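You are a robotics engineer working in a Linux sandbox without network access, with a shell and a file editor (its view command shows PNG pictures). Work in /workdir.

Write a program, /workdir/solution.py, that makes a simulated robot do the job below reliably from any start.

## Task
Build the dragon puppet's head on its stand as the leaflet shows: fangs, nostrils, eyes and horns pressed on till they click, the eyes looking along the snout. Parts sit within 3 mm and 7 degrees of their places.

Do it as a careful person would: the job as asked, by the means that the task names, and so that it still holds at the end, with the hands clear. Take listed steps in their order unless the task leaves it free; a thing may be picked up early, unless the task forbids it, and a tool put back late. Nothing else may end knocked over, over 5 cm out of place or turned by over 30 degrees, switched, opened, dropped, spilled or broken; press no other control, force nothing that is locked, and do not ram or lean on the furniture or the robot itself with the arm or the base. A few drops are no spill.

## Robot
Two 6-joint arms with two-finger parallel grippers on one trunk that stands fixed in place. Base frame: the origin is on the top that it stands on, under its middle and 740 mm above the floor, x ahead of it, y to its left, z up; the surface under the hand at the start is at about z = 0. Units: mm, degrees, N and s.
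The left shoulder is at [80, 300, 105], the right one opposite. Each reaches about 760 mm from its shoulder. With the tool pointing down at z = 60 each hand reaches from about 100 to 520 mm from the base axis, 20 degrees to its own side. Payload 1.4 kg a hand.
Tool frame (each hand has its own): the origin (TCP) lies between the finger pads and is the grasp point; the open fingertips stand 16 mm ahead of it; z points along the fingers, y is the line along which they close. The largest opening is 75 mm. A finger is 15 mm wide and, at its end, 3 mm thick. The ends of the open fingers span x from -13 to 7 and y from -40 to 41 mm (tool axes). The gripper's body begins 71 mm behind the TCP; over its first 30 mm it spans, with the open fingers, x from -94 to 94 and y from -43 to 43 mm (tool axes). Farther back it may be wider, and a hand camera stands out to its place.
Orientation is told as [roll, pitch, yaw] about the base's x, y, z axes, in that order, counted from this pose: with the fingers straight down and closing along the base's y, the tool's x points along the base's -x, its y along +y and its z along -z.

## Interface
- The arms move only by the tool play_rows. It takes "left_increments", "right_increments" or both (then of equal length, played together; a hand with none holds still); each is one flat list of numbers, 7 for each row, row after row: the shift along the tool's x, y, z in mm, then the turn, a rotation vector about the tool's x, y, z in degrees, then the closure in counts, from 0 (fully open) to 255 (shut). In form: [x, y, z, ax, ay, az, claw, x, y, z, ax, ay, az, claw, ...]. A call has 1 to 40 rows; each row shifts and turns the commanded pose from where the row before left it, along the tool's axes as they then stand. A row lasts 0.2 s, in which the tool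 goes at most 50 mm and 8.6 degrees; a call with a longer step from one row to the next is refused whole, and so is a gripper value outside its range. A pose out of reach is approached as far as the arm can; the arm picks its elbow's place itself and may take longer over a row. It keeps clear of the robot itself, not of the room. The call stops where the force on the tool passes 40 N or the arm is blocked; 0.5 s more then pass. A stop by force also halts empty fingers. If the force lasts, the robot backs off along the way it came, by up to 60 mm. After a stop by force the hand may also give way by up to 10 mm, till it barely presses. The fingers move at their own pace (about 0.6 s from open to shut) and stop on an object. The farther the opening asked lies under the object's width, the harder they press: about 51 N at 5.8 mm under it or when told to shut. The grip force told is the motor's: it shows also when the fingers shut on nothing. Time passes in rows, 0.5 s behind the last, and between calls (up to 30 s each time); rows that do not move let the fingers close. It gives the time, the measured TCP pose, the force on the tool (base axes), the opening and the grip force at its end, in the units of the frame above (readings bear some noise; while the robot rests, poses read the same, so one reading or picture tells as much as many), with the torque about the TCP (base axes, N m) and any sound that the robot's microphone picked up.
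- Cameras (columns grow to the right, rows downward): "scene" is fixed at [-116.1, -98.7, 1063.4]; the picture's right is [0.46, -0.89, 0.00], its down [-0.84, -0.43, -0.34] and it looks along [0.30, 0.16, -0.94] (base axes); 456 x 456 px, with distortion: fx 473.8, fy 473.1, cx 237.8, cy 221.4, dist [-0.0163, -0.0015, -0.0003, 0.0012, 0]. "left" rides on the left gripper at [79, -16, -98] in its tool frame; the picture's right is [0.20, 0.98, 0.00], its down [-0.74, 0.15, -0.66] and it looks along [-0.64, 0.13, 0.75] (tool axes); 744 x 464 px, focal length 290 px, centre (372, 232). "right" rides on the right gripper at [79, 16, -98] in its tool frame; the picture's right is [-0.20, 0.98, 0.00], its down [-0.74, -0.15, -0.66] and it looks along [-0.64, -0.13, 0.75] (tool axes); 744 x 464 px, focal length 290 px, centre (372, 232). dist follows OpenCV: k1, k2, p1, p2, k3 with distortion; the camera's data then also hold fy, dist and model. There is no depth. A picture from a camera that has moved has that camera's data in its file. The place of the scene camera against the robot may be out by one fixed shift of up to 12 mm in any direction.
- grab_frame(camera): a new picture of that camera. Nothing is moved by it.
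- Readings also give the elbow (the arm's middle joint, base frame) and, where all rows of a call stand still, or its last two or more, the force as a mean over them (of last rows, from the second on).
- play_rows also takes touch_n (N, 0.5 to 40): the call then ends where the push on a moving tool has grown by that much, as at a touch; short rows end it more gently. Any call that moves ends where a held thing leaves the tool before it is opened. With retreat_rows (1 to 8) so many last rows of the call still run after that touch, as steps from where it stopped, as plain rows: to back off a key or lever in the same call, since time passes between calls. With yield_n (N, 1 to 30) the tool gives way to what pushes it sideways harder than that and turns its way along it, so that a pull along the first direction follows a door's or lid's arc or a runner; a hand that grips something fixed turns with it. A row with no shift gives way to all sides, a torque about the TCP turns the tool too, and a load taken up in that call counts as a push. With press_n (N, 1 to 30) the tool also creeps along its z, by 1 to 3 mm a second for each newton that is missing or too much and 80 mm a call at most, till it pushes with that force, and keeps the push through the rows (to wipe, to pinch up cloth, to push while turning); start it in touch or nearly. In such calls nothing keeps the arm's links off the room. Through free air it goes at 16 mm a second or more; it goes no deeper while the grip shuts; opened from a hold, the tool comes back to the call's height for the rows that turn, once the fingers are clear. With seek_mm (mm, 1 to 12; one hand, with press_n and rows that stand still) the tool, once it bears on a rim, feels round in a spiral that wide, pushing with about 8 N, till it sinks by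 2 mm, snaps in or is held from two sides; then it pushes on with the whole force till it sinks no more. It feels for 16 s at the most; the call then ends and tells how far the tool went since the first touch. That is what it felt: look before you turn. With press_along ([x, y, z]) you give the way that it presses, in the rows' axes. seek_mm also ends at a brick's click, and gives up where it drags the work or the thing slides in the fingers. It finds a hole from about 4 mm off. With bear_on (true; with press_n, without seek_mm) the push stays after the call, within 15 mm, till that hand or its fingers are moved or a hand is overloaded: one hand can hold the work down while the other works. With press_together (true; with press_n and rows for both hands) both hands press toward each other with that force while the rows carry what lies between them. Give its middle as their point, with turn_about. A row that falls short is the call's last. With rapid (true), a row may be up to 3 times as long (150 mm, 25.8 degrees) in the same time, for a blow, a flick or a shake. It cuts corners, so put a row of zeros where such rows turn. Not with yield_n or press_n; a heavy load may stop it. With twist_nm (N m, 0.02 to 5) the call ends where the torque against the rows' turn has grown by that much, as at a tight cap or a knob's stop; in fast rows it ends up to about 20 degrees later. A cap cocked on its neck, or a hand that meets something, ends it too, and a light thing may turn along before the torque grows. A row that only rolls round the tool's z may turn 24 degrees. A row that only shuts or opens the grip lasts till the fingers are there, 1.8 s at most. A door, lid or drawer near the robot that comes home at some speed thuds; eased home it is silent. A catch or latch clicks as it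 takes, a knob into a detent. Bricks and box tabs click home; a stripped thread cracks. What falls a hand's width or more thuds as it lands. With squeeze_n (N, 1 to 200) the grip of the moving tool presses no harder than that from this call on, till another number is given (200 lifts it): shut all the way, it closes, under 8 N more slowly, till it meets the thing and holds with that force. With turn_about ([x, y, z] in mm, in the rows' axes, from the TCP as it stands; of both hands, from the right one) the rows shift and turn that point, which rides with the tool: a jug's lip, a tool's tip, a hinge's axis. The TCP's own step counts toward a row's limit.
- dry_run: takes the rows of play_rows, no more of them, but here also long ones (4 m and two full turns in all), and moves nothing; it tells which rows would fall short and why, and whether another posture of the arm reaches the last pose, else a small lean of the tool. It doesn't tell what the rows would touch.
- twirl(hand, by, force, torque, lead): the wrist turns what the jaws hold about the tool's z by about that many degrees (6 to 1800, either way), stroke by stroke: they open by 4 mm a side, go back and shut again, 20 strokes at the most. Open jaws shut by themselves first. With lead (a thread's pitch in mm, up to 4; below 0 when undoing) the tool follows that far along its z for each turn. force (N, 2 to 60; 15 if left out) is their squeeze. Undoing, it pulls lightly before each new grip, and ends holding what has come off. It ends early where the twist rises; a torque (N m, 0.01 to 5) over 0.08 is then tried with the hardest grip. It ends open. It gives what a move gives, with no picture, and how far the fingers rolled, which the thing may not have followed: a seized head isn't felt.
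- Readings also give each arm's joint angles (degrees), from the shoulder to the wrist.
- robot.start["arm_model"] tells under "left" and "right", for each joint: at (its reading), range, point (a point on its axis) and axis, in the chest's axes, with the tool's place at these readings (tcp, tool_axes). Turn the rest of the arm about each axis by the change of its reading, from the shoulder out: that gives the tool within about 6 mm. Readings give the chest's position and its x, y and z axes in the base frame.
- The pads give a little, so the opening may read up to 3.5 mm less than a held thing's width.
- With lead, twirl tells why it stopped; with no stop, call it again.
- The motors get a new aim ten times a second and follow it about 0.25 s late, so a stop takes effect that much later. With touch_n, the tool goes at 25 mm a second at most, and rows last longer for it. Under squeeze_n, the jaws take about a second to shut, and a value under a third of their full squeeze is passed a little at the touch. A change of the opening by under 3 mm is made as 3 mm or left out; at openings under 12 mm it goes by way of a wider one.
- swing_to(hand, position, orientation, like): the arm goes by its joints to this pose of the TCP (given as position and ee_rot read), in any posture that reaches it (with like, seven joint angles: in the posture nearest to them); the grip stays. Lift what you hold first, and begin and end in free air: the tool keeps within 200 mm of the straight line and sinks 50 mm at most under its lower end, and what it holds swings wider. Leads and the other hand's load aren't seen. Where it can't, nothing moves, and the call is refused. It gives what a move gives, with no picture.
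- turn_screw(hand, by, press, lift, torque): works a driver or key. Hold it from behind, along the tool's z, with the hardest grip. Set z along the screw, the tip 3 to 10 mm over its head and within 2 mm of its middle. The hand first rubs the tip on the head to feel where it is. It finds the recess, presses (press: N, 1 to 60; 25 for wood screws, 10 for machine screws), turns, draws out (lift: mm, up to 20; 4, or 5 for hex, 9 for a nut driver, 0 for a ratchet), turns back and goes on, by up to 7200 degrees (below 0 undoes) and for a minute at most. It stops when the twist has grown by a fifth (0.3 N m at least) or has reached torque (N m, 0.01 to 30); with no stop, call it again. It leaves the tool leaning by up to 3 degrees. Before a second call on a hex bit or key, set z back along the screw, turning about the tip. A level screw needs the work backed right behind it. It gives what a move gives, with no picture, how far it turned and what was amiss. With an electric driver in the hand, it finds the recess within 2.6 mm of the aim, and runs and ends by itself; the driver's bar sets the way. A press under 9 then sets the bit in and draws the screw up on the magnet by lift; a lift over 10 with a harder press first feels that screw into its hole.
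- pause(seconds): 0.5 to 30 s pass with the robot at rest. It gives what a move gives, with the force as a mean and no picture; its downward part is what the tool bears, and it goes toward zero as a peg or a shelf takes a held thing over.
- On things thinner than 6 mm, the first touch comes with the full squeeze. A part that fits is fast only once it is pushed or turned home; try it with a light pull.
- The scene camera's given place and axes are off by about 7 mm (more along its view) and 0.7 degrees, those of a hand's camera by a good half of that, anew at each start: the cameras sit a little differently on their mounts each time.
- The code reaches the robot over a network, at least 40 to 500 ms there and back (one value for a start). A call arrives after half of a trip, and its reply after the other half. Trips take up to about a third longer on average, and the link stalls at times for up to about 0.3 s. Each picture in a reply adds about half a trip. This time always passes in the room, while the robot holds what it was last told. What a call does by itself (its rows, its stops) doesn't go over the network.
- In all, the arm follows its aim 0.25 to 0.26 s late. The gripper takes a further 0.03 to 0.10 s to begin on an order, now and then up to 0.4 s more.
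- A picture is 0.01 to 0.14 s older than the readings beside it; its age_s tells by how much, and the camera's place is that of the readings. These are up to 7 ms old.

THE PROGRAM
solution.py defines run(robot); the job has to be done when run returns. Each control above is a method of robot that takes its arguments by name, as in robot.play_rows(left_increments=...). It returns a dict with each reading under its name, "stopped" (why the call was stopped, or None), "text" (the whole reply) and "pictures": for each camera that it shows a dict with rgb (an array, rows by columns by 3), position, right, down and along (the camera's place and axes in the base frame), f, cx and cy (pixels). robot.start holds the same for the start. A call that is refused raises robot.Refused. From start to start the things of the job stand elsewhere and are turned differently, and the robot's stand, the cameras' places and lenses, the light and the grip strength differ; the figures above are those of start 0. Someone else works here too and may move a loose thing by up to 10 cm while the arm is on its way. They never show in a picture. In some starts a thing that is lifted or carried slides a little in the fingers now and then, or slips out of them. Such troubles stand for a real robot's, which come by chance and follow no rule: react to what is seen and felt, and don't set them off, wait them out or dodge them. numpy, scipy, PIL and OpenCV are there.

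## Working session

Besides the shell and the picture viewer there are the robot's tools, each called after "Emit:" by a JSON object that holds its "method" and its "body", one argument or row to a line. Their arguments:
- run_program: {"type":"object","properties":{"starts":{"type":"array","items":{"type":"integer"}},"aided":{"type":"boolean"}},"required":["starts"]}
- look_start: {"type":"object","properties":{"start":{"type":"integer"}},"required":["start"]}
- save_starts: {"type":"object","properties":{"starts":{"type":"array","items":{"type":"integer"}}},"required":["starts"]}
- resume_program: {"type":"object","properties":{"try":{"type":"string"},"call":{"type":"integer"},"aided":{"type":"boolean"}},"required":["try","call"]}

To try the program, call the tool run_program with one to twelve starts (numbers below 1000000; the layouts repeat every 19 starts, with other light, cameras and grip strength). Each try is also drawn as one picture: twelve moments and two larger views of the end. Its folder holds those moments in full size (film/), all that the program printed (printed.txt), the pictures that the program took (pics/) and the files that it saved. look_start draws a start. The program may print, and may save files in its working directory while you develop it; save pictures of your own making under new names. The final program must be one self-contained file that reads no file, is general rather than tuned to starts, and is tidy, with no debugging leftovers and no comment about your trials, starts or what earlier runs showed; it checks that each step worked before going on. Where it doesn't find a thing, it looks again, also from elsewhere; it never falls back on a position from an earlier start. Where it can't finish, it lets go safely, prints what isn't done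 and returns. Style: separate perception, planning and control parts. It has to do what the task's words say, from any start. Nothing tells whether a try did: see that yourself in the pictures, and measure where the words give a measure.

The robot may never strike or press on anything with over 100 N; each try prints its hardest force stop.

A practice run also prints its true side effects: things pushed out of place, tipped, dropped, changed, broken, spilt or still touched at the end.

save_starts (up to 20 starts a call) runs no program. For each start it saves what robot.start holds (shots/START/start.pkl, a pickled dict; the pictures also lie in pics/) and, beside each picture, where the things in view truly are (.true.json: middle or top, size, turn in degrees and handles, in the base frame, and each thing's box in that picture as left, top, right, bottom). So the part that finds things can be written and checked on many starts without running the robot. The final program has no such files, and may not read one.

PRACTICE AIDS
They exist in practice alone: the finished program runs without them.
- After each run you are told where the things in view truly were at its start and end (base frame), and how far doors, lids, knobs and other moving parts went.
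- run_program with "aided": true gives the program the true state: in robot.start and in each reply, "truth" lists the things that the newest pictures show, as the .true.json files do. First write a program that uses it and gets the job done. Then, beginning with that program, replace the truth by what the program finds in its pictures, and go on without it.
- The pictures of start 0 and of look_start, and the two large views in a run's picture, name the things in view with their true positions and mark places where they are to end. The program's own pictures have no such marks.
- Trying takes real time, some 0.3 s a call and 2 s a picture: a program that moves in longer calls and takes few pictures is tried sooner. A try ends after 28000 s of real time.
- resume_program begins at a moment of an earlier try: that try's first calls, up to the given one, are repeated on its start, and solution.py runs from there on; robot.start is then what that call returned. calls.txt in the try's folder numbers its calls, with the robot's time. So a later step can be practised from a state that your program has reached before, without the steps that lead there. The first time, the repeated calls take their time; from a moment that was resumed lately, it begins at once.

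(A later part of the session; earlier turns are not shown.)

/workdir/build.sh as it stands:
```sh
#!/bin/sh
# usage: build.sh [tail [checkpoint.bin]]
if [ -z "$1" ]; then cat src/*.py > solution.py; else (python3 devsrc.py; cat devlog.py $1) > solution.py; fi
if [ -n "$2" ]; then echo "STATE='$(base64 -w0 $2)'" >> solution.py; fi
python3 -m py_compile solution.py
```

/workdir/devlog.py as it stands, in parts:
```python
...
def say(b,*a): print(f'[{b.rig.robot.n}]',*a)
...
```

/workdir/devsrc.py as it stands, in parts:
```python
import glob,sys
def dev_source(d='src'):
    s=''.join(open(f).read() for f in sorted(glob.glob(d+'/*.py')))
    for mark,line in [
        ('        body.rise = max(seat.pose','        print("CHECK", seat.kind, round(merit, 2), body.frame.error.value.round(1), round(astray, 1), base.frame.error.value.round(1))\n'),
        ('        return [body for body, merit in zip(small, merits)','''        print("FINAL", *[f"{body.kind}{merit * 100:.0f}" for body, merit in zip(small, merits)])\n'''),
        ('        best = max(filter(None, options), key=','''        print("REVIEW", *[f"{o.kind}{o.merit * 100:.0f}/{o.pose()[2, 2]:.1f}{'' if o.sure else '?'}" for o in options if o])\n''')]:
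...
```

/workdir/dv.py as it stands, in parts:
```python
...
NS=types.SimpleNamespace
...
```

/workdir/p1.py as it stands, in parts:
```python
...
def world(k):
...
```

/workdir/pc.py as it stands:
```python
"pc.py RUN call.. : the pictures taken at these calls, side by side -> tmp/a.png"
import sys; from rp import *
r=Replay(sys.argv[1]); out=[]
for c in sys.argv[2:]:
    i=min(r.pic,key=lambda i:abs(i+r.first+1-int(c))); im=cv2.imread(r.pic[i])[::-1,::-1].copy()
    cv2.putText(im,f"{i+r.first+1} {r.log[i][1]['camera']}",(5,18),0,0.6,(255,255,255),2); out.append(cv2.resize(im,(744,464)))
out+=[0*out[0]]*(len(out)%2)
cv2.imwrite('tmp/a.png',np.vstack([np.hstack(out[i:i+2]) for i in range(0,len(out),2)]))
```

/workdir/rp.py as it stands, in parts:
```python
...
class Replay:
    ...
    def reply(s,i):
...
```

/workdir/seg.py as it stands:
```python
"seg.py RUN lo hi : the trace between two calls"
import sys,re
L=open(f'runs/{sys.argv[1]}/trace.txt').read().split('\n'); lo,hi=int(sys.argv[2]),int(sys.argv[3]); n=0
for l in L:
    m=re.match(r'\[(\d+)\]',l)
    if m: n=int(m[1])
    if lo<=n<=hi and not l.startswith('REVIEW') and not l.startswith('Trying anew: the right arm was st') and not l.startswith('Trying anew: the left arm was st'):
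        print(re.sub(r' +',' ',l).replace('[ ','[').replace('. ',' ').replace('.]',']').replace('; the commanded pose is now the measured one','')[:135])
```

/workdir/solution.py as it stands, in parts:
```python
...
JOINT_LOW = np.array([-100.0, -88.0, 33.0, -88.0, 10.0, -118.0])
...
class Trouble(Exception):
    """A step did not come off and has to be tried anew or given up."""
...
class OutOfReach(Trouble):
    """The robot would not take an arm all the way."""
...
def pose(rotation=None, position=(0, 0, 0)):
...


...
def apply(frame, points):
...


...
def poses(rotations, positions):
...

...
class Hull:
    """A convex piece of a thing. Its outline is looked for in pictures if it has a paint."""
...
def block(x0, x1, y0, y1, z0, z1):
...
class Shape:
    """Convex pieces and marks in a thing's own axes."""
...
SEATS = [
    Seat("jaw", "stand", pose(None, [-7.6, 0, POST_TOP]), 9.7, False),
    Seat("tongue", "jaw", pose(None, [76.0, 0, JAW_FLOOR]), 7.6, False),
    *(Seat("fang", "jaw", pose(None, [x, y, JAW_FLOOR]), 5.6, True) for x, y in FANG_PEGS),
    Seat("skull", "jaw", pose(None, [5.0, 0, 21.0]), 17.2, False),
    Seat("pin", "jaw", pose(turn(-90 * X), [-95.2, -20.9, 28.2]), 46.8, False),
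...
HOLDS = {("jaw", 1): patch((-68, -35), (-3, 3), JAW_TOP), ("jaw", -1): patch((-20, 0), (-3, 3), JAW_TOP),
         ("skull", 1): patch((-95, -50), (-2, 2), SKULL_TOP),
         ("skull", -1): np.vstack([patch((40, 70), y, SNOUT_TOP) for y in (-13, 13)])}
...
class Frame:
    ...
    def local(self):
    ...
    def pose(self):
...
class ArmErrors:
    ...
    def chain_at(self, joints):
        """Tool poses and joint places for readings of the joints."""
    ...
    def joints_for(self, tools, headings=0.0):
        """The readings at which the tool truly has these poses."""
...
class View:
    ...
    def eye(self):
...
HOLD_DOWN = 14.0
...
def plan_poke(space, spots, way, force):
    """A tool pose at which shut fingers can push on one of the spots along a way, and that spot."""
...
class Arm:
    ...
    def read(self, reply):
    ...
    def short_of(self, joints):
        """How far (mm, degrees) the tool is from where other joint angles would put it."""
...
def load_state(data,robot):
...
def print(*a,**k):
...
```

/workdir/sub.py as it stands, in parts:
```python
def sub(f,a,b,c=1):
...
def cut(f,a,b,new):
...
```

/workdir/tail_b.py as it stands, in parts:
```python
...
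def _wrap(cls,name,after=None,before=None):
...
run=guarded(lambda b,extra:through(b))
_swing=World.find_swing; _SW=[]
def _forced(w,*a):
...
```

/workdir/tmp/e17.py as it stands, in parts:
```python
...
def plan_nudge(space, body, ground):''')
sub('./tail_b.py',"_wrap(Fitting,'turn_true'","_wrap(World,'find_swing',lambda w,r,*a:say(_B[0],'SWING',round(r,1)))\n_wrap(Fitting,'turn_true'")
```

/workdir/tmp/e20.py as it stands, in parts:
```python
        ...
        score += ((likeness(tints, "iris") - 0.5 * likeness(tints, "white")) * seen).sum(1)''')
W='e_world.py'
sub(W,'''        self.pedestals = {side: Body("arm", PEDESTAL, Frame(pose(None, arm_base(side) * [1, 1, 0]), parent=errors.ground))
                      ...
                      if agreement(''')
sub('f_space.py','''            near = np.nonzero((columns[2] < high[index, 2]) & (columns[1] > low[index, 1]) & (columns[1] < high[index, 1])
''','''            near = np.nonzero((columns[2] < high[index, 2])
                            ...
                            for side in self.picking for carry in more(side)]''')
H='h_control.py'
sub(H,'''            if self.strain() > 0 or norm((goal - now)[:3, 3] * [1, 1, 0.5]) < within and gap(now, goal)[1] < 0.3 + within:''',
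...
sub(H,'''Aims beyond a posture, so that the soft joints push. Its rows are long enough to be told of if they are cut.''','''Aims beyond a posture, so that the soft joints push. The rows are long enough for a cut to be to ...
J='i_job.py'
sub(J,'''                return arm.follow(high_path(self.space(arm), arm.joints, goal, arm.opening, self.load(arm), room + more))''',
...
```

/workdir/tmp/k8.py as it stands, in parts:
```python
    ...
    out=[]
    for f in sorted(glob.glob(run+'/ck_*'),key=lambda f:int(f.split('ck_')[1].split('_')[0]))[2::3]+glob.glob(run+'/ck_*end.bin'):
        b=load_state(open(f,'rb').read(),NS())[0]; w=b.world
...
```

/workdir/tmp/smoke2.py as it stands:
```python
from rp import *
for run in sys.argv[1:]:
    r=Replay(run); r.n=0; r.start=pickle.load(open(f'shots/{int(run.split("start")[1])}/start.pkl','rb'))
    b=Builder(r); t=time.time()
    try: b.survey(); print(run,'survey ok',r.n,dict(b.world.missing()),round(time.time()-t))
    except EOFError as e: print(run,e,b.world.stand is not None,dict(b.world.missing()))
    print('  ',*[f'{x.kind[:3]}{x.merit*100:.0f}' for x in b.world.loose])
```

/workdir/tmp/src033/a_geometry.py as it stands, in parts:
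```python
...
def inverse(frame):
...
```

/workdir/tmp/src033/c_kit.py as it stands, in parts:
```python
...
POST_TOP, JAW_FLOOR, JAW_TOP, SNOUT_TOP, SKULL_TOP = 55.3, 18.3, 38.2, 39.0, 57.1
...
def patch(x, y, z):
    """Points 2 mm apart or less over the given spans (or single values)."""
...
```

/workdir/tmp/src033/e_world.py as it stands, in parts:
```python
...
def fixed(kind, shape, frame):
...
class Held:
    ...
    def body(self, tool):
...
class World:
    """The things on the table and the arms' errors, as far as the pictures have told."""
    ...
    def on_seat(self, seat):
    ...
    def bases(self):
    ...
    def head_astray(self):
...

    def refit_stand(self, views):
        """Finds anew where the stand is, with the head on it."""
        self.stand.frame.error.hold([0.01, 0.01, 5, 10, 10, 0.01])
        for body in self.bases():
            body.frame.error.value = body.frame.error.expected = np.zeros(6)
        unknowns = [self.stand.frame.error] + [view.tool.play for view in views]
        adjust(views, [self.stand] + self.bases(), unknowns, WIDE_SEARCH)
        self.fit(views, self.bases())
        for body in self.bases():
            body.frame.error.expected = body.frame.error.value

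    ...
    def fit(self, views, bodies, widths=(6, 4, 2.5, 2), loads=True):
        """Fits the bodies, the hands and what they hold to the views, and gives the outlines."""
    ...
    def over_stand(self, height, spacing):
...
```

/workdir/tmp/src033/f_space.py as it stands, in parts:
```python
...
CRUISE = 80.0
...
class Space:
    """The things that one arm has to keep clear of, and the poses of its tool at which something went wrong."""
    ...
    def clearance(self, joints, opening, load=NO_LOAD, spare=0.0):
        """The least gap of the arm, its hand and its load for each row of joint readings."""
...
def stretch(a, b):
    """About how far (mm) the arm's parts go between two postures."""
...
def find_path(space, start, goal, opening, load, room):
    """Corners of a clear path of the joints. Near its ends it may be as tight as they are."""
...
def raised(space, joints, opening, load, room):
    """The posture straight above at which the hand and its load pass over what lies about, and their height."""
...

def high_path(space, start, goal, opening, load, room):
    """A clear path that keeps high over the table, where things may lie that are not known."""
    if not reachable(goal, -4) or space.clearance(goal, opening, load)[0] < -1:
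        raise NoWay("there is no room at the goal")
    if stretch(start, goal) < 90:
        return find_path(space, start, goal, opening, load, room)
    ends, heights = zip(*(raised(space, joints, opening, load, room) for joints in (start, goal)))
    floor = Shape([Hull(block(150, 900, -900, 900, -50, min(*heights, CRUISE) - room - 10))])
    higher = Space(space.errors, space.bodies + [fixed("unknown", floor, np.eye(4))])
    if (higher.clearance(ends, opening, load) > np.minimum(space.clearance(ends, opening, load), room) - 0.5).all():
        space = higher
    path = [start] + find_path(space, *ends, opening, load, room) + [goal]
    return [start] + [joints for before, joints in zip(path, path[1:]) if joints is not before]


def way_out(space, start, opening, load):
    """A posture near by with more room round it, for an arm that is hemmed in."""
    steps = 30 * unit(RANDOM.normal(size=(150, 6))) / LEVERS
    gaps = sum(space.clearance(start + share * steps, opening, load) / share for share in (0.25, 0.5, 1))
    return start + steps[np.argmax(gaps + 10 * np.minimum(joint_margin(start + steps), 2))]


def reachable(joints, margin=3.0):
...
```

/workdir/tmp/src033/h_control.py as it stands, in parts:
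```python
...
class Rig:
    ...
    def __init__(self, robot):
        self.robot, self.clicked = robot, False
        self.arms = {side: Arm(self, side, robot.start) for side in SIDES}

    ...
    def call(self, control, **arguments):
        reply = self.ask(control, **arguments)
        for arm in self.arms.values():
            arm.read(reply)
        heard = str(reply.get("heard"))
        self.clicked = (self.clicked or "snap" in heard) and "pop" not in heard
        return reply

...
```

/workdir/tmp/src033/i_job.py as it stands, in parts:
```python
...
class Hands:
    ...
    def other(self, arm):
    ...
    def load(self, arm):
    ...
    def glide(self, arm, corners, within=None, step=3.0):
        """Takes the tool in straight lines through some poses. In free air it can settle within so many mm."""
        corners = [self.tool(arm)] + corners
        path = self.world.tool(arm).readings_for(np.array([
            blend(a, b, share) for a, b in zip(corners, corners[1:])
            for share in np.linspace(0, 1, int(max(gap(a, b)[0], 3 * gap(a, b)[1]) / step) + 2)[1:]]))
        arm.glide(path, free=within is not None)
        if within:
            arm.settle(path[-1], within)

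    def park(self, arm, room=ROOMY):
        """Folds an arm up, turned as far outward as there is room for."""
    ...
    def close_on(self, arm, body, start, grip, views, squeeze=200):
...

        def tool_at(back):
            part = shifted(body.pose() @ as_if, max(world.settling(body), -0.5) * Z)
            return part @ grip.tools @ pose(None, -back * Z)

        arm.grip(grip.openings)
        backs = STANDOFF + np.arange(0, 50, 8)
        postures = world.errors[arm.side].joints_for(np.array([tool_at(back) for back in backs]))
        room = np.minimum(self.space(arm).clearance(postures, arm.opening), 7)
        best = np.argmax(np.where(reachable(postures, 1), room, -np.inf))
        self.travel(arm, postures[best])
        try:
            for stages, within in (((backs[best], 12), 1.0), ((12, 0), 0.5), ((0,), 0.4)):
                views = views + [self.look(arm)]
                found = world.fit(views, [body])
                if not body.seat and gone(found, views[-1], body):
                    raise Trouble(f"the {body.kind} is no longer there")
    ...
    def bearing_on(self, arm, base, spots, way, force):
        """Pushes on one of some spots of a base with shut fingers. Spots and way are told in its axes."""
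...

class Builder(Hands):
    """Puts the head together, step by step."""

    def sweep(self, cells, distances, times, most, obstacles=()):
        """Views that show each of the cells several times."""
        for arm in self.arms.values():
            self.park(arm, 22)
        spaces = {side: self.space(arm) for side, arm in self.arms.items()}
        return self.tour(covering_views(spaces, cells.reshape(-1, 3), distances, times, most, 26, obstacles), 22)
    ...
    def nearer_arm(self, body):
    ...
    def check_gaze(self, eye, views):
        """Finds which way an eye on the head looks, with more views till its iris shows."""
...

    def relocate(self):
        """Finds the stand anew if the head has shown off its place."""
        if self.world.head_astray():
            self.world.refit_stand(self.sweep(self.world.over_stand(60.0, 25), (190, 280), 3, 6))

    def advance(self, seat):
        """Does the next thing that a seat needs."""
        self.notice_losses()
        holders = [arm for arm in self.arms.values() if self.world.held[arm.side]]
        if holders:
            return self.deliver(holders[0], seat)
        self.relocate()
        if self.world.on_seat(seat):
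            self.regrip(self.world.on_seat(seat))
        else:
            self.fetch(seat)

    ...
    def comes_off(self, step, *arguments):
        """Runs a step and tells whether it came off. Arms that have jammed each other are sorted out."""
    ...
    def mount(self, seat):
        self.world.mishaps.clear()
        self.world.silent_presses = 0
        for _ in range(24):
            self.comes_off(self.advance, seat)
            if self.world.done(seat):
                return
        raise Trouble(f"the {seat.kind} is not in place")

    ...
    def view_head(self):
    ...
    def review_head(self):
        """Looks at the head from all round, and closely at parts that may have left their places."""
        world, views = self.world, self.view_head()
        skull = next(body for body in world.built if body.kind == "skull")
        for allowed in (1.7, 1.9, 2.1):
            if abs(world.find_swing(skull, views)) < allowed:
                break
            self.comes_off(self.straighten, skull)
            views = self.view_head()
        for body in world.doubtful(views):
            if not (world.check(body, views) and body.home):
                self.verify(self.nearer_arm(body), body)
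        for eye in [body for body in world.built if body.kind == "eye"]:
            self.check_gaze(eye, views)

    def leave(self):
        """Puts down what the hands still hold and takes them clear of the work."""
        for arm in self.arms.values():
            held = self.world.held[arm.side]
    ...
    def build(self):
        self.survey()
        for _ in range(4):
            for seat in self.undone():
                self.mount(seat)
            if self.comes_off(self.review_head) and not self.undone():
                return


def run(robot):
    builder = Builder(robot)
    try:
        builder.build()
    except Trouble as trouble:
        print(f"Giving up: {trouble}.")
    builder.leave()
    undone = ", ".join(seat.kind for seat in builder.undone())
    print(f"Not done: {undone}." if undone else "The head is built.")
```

```bash
cd /workdir && export OMP_NUM_THREADS=1 OPENBLAS_NUM_THREADS=1 && cat > tmp/e21.py <<'EOF'
from sub import *
P='f_space.py'
sub(P,'''def high_path(''','''def drawn_back(space, joints, opening, load):
    """The posture at which a hand that is close among things has been drawn out of them along its fingers."""
    backs = np.arange(0, 57, 8.0)
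    postures = space.errors.joints_for(space.errors.chain_at(joints)[0] @ poses(np.eye(3), -backs[:, None] * Z))
    gaps = np.minimum(space.clearance(postures, opening, load), 10)
    clear = reachable(postures, 1) & (gaps > min(gaps[0], 0) - 1.5)
    best = np.argmax(gaps[:1 + int(np.cumprod(clear[1:]).sum())])
    return postures[best] if gaps[0] < min(6, gaps[best] - 1) else joints


def high_path(''')
cut(P,'''    if stretch(start, goal) < 90:''','''def way_out(''','''    ends = free = drawn_back(space, start, opening, load), goal
    if stretch(*free) >= 90:
        ends, heights = zip(*(raised(space, joints, opening, load, room) for joints in free))
        floor = Shape([Hull(block(150, 900, -900, 900, -50, min(*heights, CRUISE) - room - 10))])
        higher = Space(space.errors, space.bodies + [fixed("unknown", floor, np.eye(4))])
        needed = np.minimum(space.clearance(ends, opening, load), room) - 0.5
        if (higher.clearance(ends, opening, load) > needed).all():
            space = higher
    path = [start, free[0]] + find_path(space, *ends, opening, load, room) + [goal]
    return [start] + [joints for before, joints in zip(path, path[1:]) if (joints != before).any()] or [goal]


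''')
sub(P,'''    return [start] + [joints for before, joints in zip(path, path[1:]) if (joints != before).any()] or [goal]''',
'''    return [start] + [joints for before, joints in zip(path, path[1:]) if joints is not before]''')
J='i_job.py'
sub(J,'''        arm.glide(path, free=within is not None)''','''        if path[:, 2].min() < min(JOINT_LOW[2] - 3, arm.joints[2] - 1):
            raise OutOfReach(f"the {arm.side} arm would have to stretch too far")
        arm.glide(path, free=within is not None)''')
cut(J,'''    def relocate(self):''','''    def advance(''','''    def bed_down(self, end):
        """Pushes on the front end of the head (1) or its rear end (-1), to get that down on its post."""
        top = self.world.bases()[-1]
        for arm in (self.nearer_arm(top), self.other(self.nearer_arm(top))):
            with contextlib.suppress(NoWay):
                self.park(self.other(arm))
                with self.bearing_on(arm, top, HOLDS[top.kind, -end], -Z, HOLD_DOWN):
                    return

    def relocate(self):
        """Finds the stand anew, and pushes the head down on it while one of its ends shows raised."""
        for _ in range(3):
            self.world.refit_stand(self.sweep(self.world.over_stand(60.0, 25), (190, 280), 3, 6))
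            if not self.world.raised_end():
                return
            self.comes_off(self.bed_down, self.world.raised_end())

''')
sub(J,'''        self.relocate()
        if self.world.on_seat(seat):''','''        if self.world.head_astray():
            self.relocate()
        if self.world.on_seat(seat):''')
sub(J,'''        skull = next(body for body in world.built if body.kind == "skull")
''','''        world.fit(views, world.bases())
        if world.head_astray() or world.raised_end():
            self.relocate()
            views = self.view_head()
        skull = next(body for body in world.built if body.kind == "skull")
''')
sub(J,'''            self.check_gaze(eye, views)

''','''            self.check_gaze(eye, views)
        if world.raised_end():
            raise Trouble("the head does not sit down on the stand")

''')
cut(J,'''            if self.comes_off(self.review_head) and not self.undone():''',None,'''            if self.comes_off(self.review_head) and not self.undone():
                return
        raise Trouble("the head does not pass the last look")


def run(robot):
    builder = Builder(robot)
    try:
        builder.build()
        print("The head is built.")
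    except Trouble as trouble:
        undone = ", ".join(seat.kind for seat in builder.undone()) or "the last check"
        print(f"Giving up: {trouble}. Not done: {undone}.")
    builder.leave()
''')
W='e_world.py'
sub(W,'''    def refit_stand(''','''    def raised_end(self):
        """The end of the jaw that lies clearly over its place on the stand: 1 for the front, -1 the rear, or 0."""
        jaw, ends = self.on_seat(SEATS[0]), np.array([-120 * X, 120 * X])
        lifts = (apply(jaw.frame.local(), ends) - apply(jaw.seat.pose, ends))[:, 2]
        return int(np.sign(lifts[1] - lifts[0])) if lifts.max() > 3.5 else 0

    def refit_stand(''')
EOF
PYTHONPATH=.:$PYTHONPATH python3 tmp/e21.py && ./build.sh && python3 lint.py && awk 'length>120' solution.py; grep -n '^BASES' src/*.py; cat > tmp/k10.py <<'EOF'
from rp import *
import time
for run in sorted(glob.glob('runs/033_start*'))[int(sys.argv[1])::2]:
    out=[]
    for f in sorted(glob.glob(run+'/ck_*'),key=lambda f:int(f.split('ck_')[1].split('_')[0])):
        b=load_state(open(f,'rb').read(),NS())[0]; w=b.world
        for a in b.arms.values():
            sp=b.space(a); g=sp.clearance(a.joints,a.opening,b.load(a))[0]
            if g<6:
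                j=drawn_back(sp,a.joints,a.opening,b.load(a)); out.append(f"{f.split('_')[-1][:-4]}{'L'*bool(w.held[a.side])}:{g:.0f}>{sp.clearance(j,a.opening,b.load(a))[0]:.0f}@{a.short_of(j)[0]:.0f}")
    top=w.bases()[-1]; ok=''
    for end in (1,-1):
        for a in b.arms.values():
            try: plan_poke(b.space(a),apply(top.pose(),HOLDS[top.kind,-end]),-Z,HOLD_DOWN); ok+=a.side[0]
            except NoWay: ok+='-'
        ok+=' '
    print(run[5:],top.kind,ok,w.raised_end(),*out)
EOF
(PYTHONPATH=.:$PYTHONPATH python3 tmp/k10.py 0 > tmp/o1.txt 2>&1) & PYTHONPATH=.:$PYTHONPATH python3 tmp/k10.py 1 > tmp/o2.txt 2>&1; wait; cat tmp/o1.txt tmp/o2.txt
```

```text
undefined set()
unused {'finger_shape', 'run'}
unused methods []
unused attrs set()
long lines 0
src/c_kit.py:177:BASES = ("jaw", "skull")
033_start14 skull lr --  0 s7:4>15@16 s7L:-0>13@16 s15L:4>11@24 s16:3>3@0 s16L:-2>11@40
033_start31 skull lr --  0 s1:5>14@16 s6L:-9>-6@8 s7:5>13@16 s17:1>7@24
033_start4 skull lr --  1 s9:6>11@8 s15:6>17@16 s16:3>16@32 s17:2>15@32
033_start46 skull lr --  0 s1:3>17@16 s1L:3>10@16 s6L:2>15@16 s7:1>12@16 s14:6>10@8 s16:4>15@32
033_start50 skull lr --  0 s2:5>5@0 s3L:5>15@16 s6L:-17>-9@16 s15:4>4@0 s16:4>13@24
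033_start54 skull lr --  0 s7:2>15@16 s14:6>13@16 s16:4>14@32
033_start18 skull lr --  0 s1:6>10@8 s4L:2>12@16 s4L:4>15@16 s7:4>17@16 s16:2>16@32 s17:4>12@16
033_start38 skull lr --  0 s5:5>5@0 s6L:6>13@8 s9:6>11@8 s15:6>15@16 s16:3>12@24 s17:4>10@16
033_start43 skull lr --  0 s1:6>15@16 s2:5>5@0 s7:1>13@16 s12L:5>11@8 s16:4>12@16
033_start48 skull lr --  0 s6L:1>14@16 s7:1>13@16 s7L:-2>12@16 s14:6>13@16 s16:4>12@32
033_start51 skull lr --  0 s1:5>11@8 s6L:5>13@8 s7:5>13@16 s15:6>16@16 s16:3>8@24
033_start55 skull lr --  0 s7:4>15@16 s14:5>16@16 s16:4>4@0 s16L:0>12@40 s17:1>14@16
```

```bash
cd /workdir && export OMP_NUM_THREADS=1 OPENBLAS_NUM_THREADS=1 && python3 - <<'EOF'
from sub import *
sub('f_space.py','''    clear = reachable(postures, 1) & (gaps > min(gaps[0], 0) - 1.5)''','''    clear = reachable(postures, 1) & (gaps > gaps[0] - 1.5)''')
sub('f_space.py','''    return postures[best] if gaps[0] < min(6, gaps[best] - 1) else joints''','''    return postures[best] if gaps[0] < 6 and gaps[best] > max(gaps[0] + 1, 2) else joints''')
EOF
cat > tmp/k11.py <<'EOF'
from rp import *
for run in sorted(glob.glob('runs/033_start*'))[:8]:
    b=load_state(open(glob.glob(run+'/ck_*end.bin')[0],'rb').read(),NS())[0]; w=b.world; top=w.bases()[-1]; out=[]
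    for name,spots in (('wide',patch((-122,-14),(-23,23),SKULL_TOP)),('mid',patch((-30,-14),(-23,23),SKULL_TOP)),('back',patch((-121,-117),(-20,20),SKULL_TOP)),('ears',patch((-104,-88),(-24,24),SKULL_TOP))):
        for a in b.arms.values():
            try: t,s=plan_poke(b.space(a),apply(top.pose(),spots),-Z,HOLD_DOWN); out.append(name[0]+a.side[0]+str(apply(inverse(top.pose()),s)[:2].round().astype(int)))
            except NoWay: out.append('-')
    print(run[5:],*out)
EOF
PYTHONPATH=.:$PYTHONPATH python3 tmp/k11.py; grep -n 'EYE_PEGS =\|HORN_PEGS =\|NOSTRIL_PEGS =' src/c_kit.py; ls runs/033_start4/ | grep ck_15
```

```text
033_start14 - - - mr[-21  19] - br[-121  -20] - -
033_start18 - wr[-122   13] ml[-19  23] mr[-18  19] - br[-120  -18] - -
033_start31 - wr[-122   17] - - - br[-121    3] - -
033_start38 - wr[-120  -23] - mr[-16  21] - br[-121  -12] - -
033_start4 wl[-22  21] wr[-122   -6] - mr[-19  21] - br[-121  -20] - -
033_start43 - wr[-122   10] ml[-23  21] mr[-18  21] - br[-121   -3] - -
033_start46 wl[-22  23] - ml[-23  23] mr[-18  23] - br[-118   -1] el[-100   20] -
033_start48 wl[-57  23] - ml[-21  17] - - br[-121   12] - -
31:NOSTRIL_PEGS = [(105.6, -12.5), (105.6, 12.5)]
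32:EYE_PEGS = [(-0.3, -15.0), (-0.3, 15.0)]
33:HORN_PEGS = [(-39.3, -17.0), (-39.3, 17.0)]
ck_1533_s14.bin
ck_156_s2.bin
ck_1573_s17.bin
```

```bash
cd /workdir && python3 - <<'EOF'
s=open('tail_b.py').read(); s=s[:s.index('_swing=World.find_swing')]
s+="_wrap(Builder,'bed_down',lambda b,r,e:say(b,'BEDDED',e))\n"
open('tail_b.py','w').write(s)
EOF
./build.sh tail_b.py runs/033_start4/ck_1533_s14.bin; sed -n '1530,1535p' runs/033_start4/calls.txt | cut -c1-120
```

```text
1530 3732.0 s play_rows
1531 3732.3 s grab_frame
1532 3738.9 s play_rows
1533 3739.2 s grab_frame
1534 3744.4 s play_rows
1535 3748.8 s play_rows
```

Emit:
{"method": "resume_program", "body": {
  "try": "033_start4",
  "call": 1533,
  "aided": true
}}

```text
start 4: the program ran to its end; ended at 4293 s after 184 calls; force stops 1, the hardest at 40 N; side effects: none; picture: runs/034_start4/film.png
truly, at the start (base frame, mm): lower jaw middle [338.0, 547.0, 28.0], turned -79.0 degrees; red tongue middle [196.0, 488.0, 14.0], turned 161.0 degrees; dragon skull middle [440.0, 479.0, 44.0], turned -90.0 degrees; yellow locking pin middle [207.0, 115.0, 14.0], turned 41.0 degrees; orange snout crest middle [410.0, -45.0, 31.0], turned -90.0 degrees; red neck frill middle [465.0, -95.0, 48.0], turned -90.0 degrees; purple ear middle [410.0, -120.0, 36.0], turned -90.0 degrees; purple ear middle [410.0, -170.0, 36.0], turned -90.0 degrees; white fang middle [213.0, 429.0, 15.0], turned 86.0 degrees; white fang middle [257.0, 121.0, 15.0], turned 62.0 degrees; white fang middle [294.0, 150.0, 15.0], turned -50.0 degrees; white fang middle [307.0, 389.0, 15.0], turned 60.0 degrees; lime nostril middle [297.0, 2.0, 15.0], turned 11.0 degrees; round eye middle [111.0, -57.0, 13.0],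 turned 75.0 degrees; yellow horn middle [386.0, -131.0, 15.0], turned 18.0 degrees; lime nostril middle [292.0, -221.0, 15.0], turned -4.0 degrees
truly, at the end (base frame, mm): lower jaw middle [370.0, 187.0, 83.0], turned -90.0 degrees; dragon skull middle [370.0, 191.0, 117.0], turned -90.0 degrees; yellow locking pin middle [359.0, 92.0, 92.0], turned -88.0 degrees; orange snout crest middle [370.0, 252.0, 133.0], turned 90.0 degrees; red neck frill middle [370.0, 80.0, 168.0], turned -180.0 degrees; purple ear middle [388.0, 117.0, 156.0], turned -90.0 degrees; purple ear middle [352.0, 117.0, 156.0], turned -90.0 degrees; white fang middle [354.0, 283.0, 91.0], turned 151.0 degrees; white fang middle [354.0, 243.0, 91.0], turned -155.0 degrees; lime nostril middle [357.0, 297.0, 130.0], turned -14.0 degrees; round eye middle [355.0, 191.0, 155.0], turned -87.0 degrees; yellow horn middle [387.0, 152.0, 168.0], turned -87.0 degrees; lime nostril middle [382.0, 297.0, 130.0], turned 139.0 degrees; round eye middle [385.0, 191.0, 155.0], turned -89.0 degrees; yellow horn middle [353.0, 152.0, 168.0], turned -148.0 degrees
ea90 fr26 undone: 80min
```

```bash
cd /workdir; python3 seg.py 034_start4 1533 1720 | cut -c1-230 | head -50; python3 tr.py 034_start4 1533 1720 jaw | awk '{k=$2; if (k!=p) print; p=k}' | tail; python3 lg.py 034_start4 1548 1566 | cut -c1-150
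```

```text
[1549] SWEPT 6
[1549] STAND [375.3 205.5 10.5] [0.2 -0.9 89.9]
[1562] BEDDED 1
[1563] AFRESH left
[1577] SWEPT 6
[1577] STAND [371.7 208.1 10.6] [0.2 -1.2 90.5]
[1584] EVENT None stopped in row 6 (left hand): the force on the tool passed its limit at 40 N (the readings are from after the stop)
[1584] AFRESH left
[1602] SWEPT 6
[1602] STAND [374.3 208.3 10.1] [-0 -1 90.6]
[1602] ear left seat 1.2 lean 21 21 w 4.0 18.0 at [356 129 133] to [356 129 133]
[1612] turned [0 -0.3 -0.4] [-0.2 0.1 -0 ] F [2 -0 1] 
CHECK ear 0.0 [0 0 0 0 0 0] 0.0 [-0.4 0.1 0.8 -0.6 1.5 0.1]
CHECK ear 0.83 [-0.4 0.2 -0 0.5 -0.4 -0.1] 0.7 [-0.3 0.1 0.8 -0.5 1.5 0.1]
[1623] frill left seat 1.4 lean 19 19 w 4.0 18.0 at [375 93 133] to [375 93 133]
[1626] AFRESH left
[1628] AFRESH left
[1629] AFRESH left
CHECK frill 0.0 [0 0 0 0 0 0] 0.0 [-0.4 0.1 0.5 -0.7 1.4 -0.1]
CHECK frill 0.46 [0 0.4 -0.2 -0.6 0.5 -0.4] 0.9 [-0.4 0.1 0.6 -0.7 1.3 0.1]
[1664] SWEPT 6
[1664] SWING 2.4
[1697] SWEPT 6
[1697] SWING 1.0
FINAL fang0 fang0 fang47 fang51 pin28 crest68 nostril51 nostril53 eye25 eye29 ear57 horn52 horn53 ear78 frill22
CHECK fang 0.0 [0 0 0 0 0 0] 0.0 [1.7 0.5 -0.4 -0.6 -0.4 -1.2]
CHECK fang 0.35 [0.4 -0.1 0 0 0.2 0.2] 0.4 [0.9 0.6 -0.4 -0.3 -1 -1 ]
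CHECK fang 0.0 [0 0 0 0 0 0] 0.0 [1.8 0.4 -0.4 -0.4 -0.4 -1.3]
CHECK fang 0.58 [0.1 -0.1 0.1 0.5 0 0.7] 0.9 [0.7 0.8 -0.4 -0.7 -1.3 -1.2]
CHECK pin 0.79 [-0.3 0 -0 -0.6 2 -0 ] 2.1 [1.6 0.5 -0.4 -0.6 -0.4 -1.3]
CHECK frill 0.37 [0.2 -0.4 -0.3 -0.7 0 -0.7] 1.5 [-1.3 0.1 0.1 -0.8 1 0.4]
[1708] GAZE False 1.9 6
[1712] GAZE True 1.2 8
[1712] GAZE False 3.4 6
[1716] GAZE True 3.0 8
cpu 29 calls 1717

1534 369,186,88y-89t4
1559 367,186,88y-89t9
1562 367,186,88y-89t8
1584 370,187,83y-90t0
1625 370,187,84y-90t1
1626 370,186,86y-90t3
1628 368,186,88y-89t5
1639 369,186,88y-89t4
1640 370,187,84y-90t1
1641 370,187,83y-90t0
1548 r 18 217mm [292.2  65.5 144.9] o 17.8 F [-1.  0.  0.]   
1549 pic r
1550 r 38 531mm [ 346.6 -355.   379.3] o 17.8 F [ 1.  1. -1.]   
1551 l 3 0mm [251.7 523.2 378.2] o 0.0 F [ 0.  0. -0.]   
1552 l 20 386mm [352.  242.8 172.6] o 0.0 F [-0.  0.  0.]   
1553 pic l
1554 l 10 18mm [348.9 242.  153.8] o 0.0 F [1. 0. 1.]   
1555 l 5 5mm [349.6 242.7 152. ] o 0.0 F [-1.  0. -1.]   
1556 l 6 3mm [349.6 241.3 151.8] o 0.0 F [-0.  0. -0.]   
1557 l 4 2mm [350.8 241.6 153.4] o 0.0 F [0. 0. 1.]   
1558 l 7 9mm [351.2 244.3 148. ] o 0.0 F [ 1. -0.  2.]   
1559 l 7 39mm [340.8 245.7 142.9] o 0.0 F [-2. -2. 12.]   
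1560 l 6 30mm [341.1 245.8 144.7] o 0.0 F [ 0. -1.  2.]   
1561 l 3 3mm [341.5 245.7 145.1] o 0.0 F [ 0. -0.  0.]   
1562 l 13 29mm [341.7 242.  171.8] o 0.0 F [-1.  1. -1.]   
1563 l 27 447mm [246.5 520.1 382.2] o 0.0 F [ 0. -0.  0.]   
1564 l 19 345mm [308.4 264.1 191.8] o 0.0 F [ 1.  0. -0.]   
1565 pic l
1566 l 17 143mm [449.1 281.7 197.2] o 0.0 F [ 1. -0.  1.]   
```

```bash
cd /workdir; python3 lg.py 034_start4 1578 1588 | cut -c1-150; python3 lg.py 034_start4 1620 1643 | cut -c1-150; python3 tr.py 034_start4 1620 1645 frill skull | cut -c1-120; python3 pc.py 034_start4 1581 1627
```

```text
1578 r 18 455mm [ 347.3 -355.   377.4] o 17.8 F [ 0.  1. -0.]   
1579 l 3 0mm [246.5 521.1 374.3] o 0.0 F [-0. -0. -0.]   
1580 l 23 375mm [344.2 247.4 174.7] o 0.0 F [-0.  1.  0.]   
1581 pic l
1582 l 12 24mm [346.1 248.6 150.1] o 0.0 F [ 1. -0.  1.]   
1583 l 7 7mm [346.5 248.6 145.8] o 0.0 F [ 0. -0.  2.]   
1584 l 6 31mm [343.1 249.7 139.2] o 0.0 F [-1.  0. -0.]  stopped in row 6 (left hand): the force on the tool passed i 
1585 l 3 0mm [343.  249.7 139. ] o 0.0 F [0. 1. 1.]   
1586 l 3 2mm [342.7 249.8 138.7] o 0.0 F [-1.  0. -0.]   
1587 l 13 27mm [337.4 247.7 162.4] o 0.0 F [-1.  0. -2.]   
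1588 l 29 410mm [247.4 522.  374.2] o 0.0 F [-0.  0. -1.]   
1620 l 37 316mm [293.5 125.5 124.1] o 17.8 F [1. 1. 0.]   
1621 pic l
1622 l 24 207mm [301.6  87.7 114.4] o 17.8 F [-1. -0.  0.]   
1623 pic l
1624 l 3 0mm [301.6  87.7 114.3] o 17.8 F [-1.  0.  0.]   
1625 l 40 743mm [374.9  83.1 217.7] o 17.8 F [-4.  4. -1.]   
1626 l 4 11mm [376.6  79.1 215.2] o 17.9 F [-1.  0.  4.]   
1627 pic l
1628 l 14 31mm [373.4  85.3 175.6] o 17.8 F [-2.  1. -0.]   
1629 l 8 14mm [375.4  84.9 181.8] o 17.8 F [-0. -1. -0.]   
1630 l 6 7mm [376.7  84.9 189.9] o 17.8 F [-0.  0. -0.]   
1631 l 5 3mm [376.1  83.7 188. ] o 17.8 F [ 1. -1.  0.]   
1632 pic l
1633 l 8 14mm [381.   85.1 177.5] o 17.8 F [-0. -1.  1.]   
1634 l 4 3mm [380.   83.8 177. ] o 17.8 F [ 0. -1.  1.]   
1635 pic l
1636 l 4 1mm [378.9  82.5 176.9] o 17.8 F [-1.  1. -0.]   
1637 l 4 1mm [379.3  82.9 177.1] o 17.8 F [-1.  1. -1.]   
1638 l 4 1mm [379.3  82.5 177.1] o 17.8 F [ 0.  0. -1.]   
1639 l 3 0mm [379.5  78.3 176.8] o 3.1 F [-1. -1.  2.]   
1640 l 3 4mm [379.   80.5 179.8] o 3.1 F [0. 1. 2.]   
1641 l 3 0mm [381.3  81.8 179.9] o 3.8 F [1. 1. 3.]   
1642 l 3 0mm [379.7  80.1 178.8] o 17.8 F [0. 0. 1.]   
1643 l 13 30mm [370.2  80.  205. ] o 17.8 F [-0.  1.  1.]   
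1620 370,78,168y-179t5 | 369,191,117y-89t0
1625 371,76,167y-179t6 | 369,190,118y-89t1
1626 372,72,165y-179t8 | 370,188,121y-89t3
1628 367,75,165y-178t3 | 366,187,122y-88t5
1629 368,75,165y-178t2 | 366,187,122y-88t5
1631 368,74,165y-178t2 | 366,187,122y-88t5
1633 368,75,165y-178t2 | 366,187,122y-88t5
1636 368,74,165y-178t3 | 366,187,122y-88t5
1639 367,75,165y-179t2 | 367,187,122y-89t4
1640 368,79,168y-179t2 | 369,191,118y-89t1
1641 369,80,168y-179t2 | 369,191,117y-89t0
1642 370,80,168y-179t0 | 369,191,117y-89t0
1643 370,80,168y-179t1 | 369,191,117y-89t0
```

```bash
cd /workdir && export OMP_NUM_THREADS=1 OPENBLAS_NUM_THREADS=1 && cat > tmp/e22.py <<'EOF'
from sub import *
J='i_job.py'
sub(J,'''clearance(postures, arm.opening), 7)''','''clearance(postures, arm.opening), 10)''')
sub('h_control.py','''        self.robot, self.clicked = robot, False''','''        self.robot, self.clicked, self.time = robot, False, robot.start["t"]''')
sub('h_control.py','''        heard = str(reply.get("heard"))''','''        self.time, heard = reply["t"], str(reply.get("heard"))''')
sub(J,'''class Builder(Hands):''','''# After so many seconds the robot stops trying.
PATIENCE = 8000.0


class Builder(Hands):''')
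sub(J,'''        for _ in range(24):
''','''        for _ in range(24):
            if self.rig.time > PATIENCE:
                raise Trouble("the job takes too long")
''')
EOF
PYTHONPATH=.:$PYTHONPATH python3 tmp/e22.py && ./build.sh && python3 lint.py && python3 - <<'EOF'
import pickle
s=pickle.load(open('shots/3/start.pkl','rb')); print(repr(s['t']))
l=pickle.load(open('runs/034_start4/log.pkl','rb')); print({(n,type(d.get('t')).__name__) for n,k,d in l})
EOF
head -32 solution.py; grep -n -i 'trial\|truth\|open(\|pickle\|earlier\|debug\|TODO' solution.py; wc solution.py; PYTHONPATH=.:$PYTHONPATH timeout 300 python3 tmp/smoke2.py 032_start3
```

```text
undefined set()
unused {'finger_shape', 'run'}
unused methods []
unused attrs set()
long lines 0
0.0
{('grab_frame', 'NoneType'), ('play_rows', 'float')}
"""Builds the dragon puppet's head on its stand with two arms.

Parts of the program, in order: geometry and kinematics, the kit's shapes,
perception, planning, control, and the job itself. Units are mm, degrees, N.
"""
import collections
import contextlib
import functools
import itertools
import math
import re

import cv2
import numpy as np
from scipy.spatial import ConvexHull, cKDTree
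from scipy.spatial.transform import Rotation

# ======================================================================
# Geometry and kinematics
# ======================================================================

X, Y, Z = np.eye(3)
SIDES = ("left", "right")
SIGN = {"left": 1, "right": -1}
OTHER = {"left": "right", "right": "left"}
RANDOM = np.random.default_rng(0)
TOOL_DOWN = np.diag([-1.0, 1.0, -1.0])

ARM_BASE = np.array([60.0, 300.0, 105.0])
SHOULDER, UPPER_ARM, FOREARM, WRIST, HAND, TCP_OFFSET = 20.0, 264.0, 252.25, 74.0, 166.3, 44.0
ELBOW_BEND = 13.77
JOINT_LOW = np.array([-100.0, -88.0, 33.0, -88.0, 10.0, -118.0])
2256:                todo = np.nonzero((widths == width) & np.isfinite(costs))[0]
2257:                if len(todo):
2258:                    joints = self.space.errors.joints_for(moved_by(tools, shift)[todo])
2262:                    costs[todo] += np.where(possible, drawback, np.inf)
2272:        grips, tables = chosen(grips, good), [earlier[good] for earlier in tables + [table]]
  3489  20912 175953 solution.py
032_start3 survey ok 47 {} 65
   sku70 jaw75 ton91 fri60 cre76 ear87 ear86 hor84 hor81 pin63 nos76 nos53 fan84 fan75 fan74 fan64 eye53 eye51
```

```bash
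cd /workdir && grep -n '\.call(' solution.py | cut -c1-120; cp solution.py tmp/final_v1.py; cp -r src tmp/src035
```

```text
2699:            reply = self.rig.call("play_rows", **self.increments(sent[1:]), **options)
```

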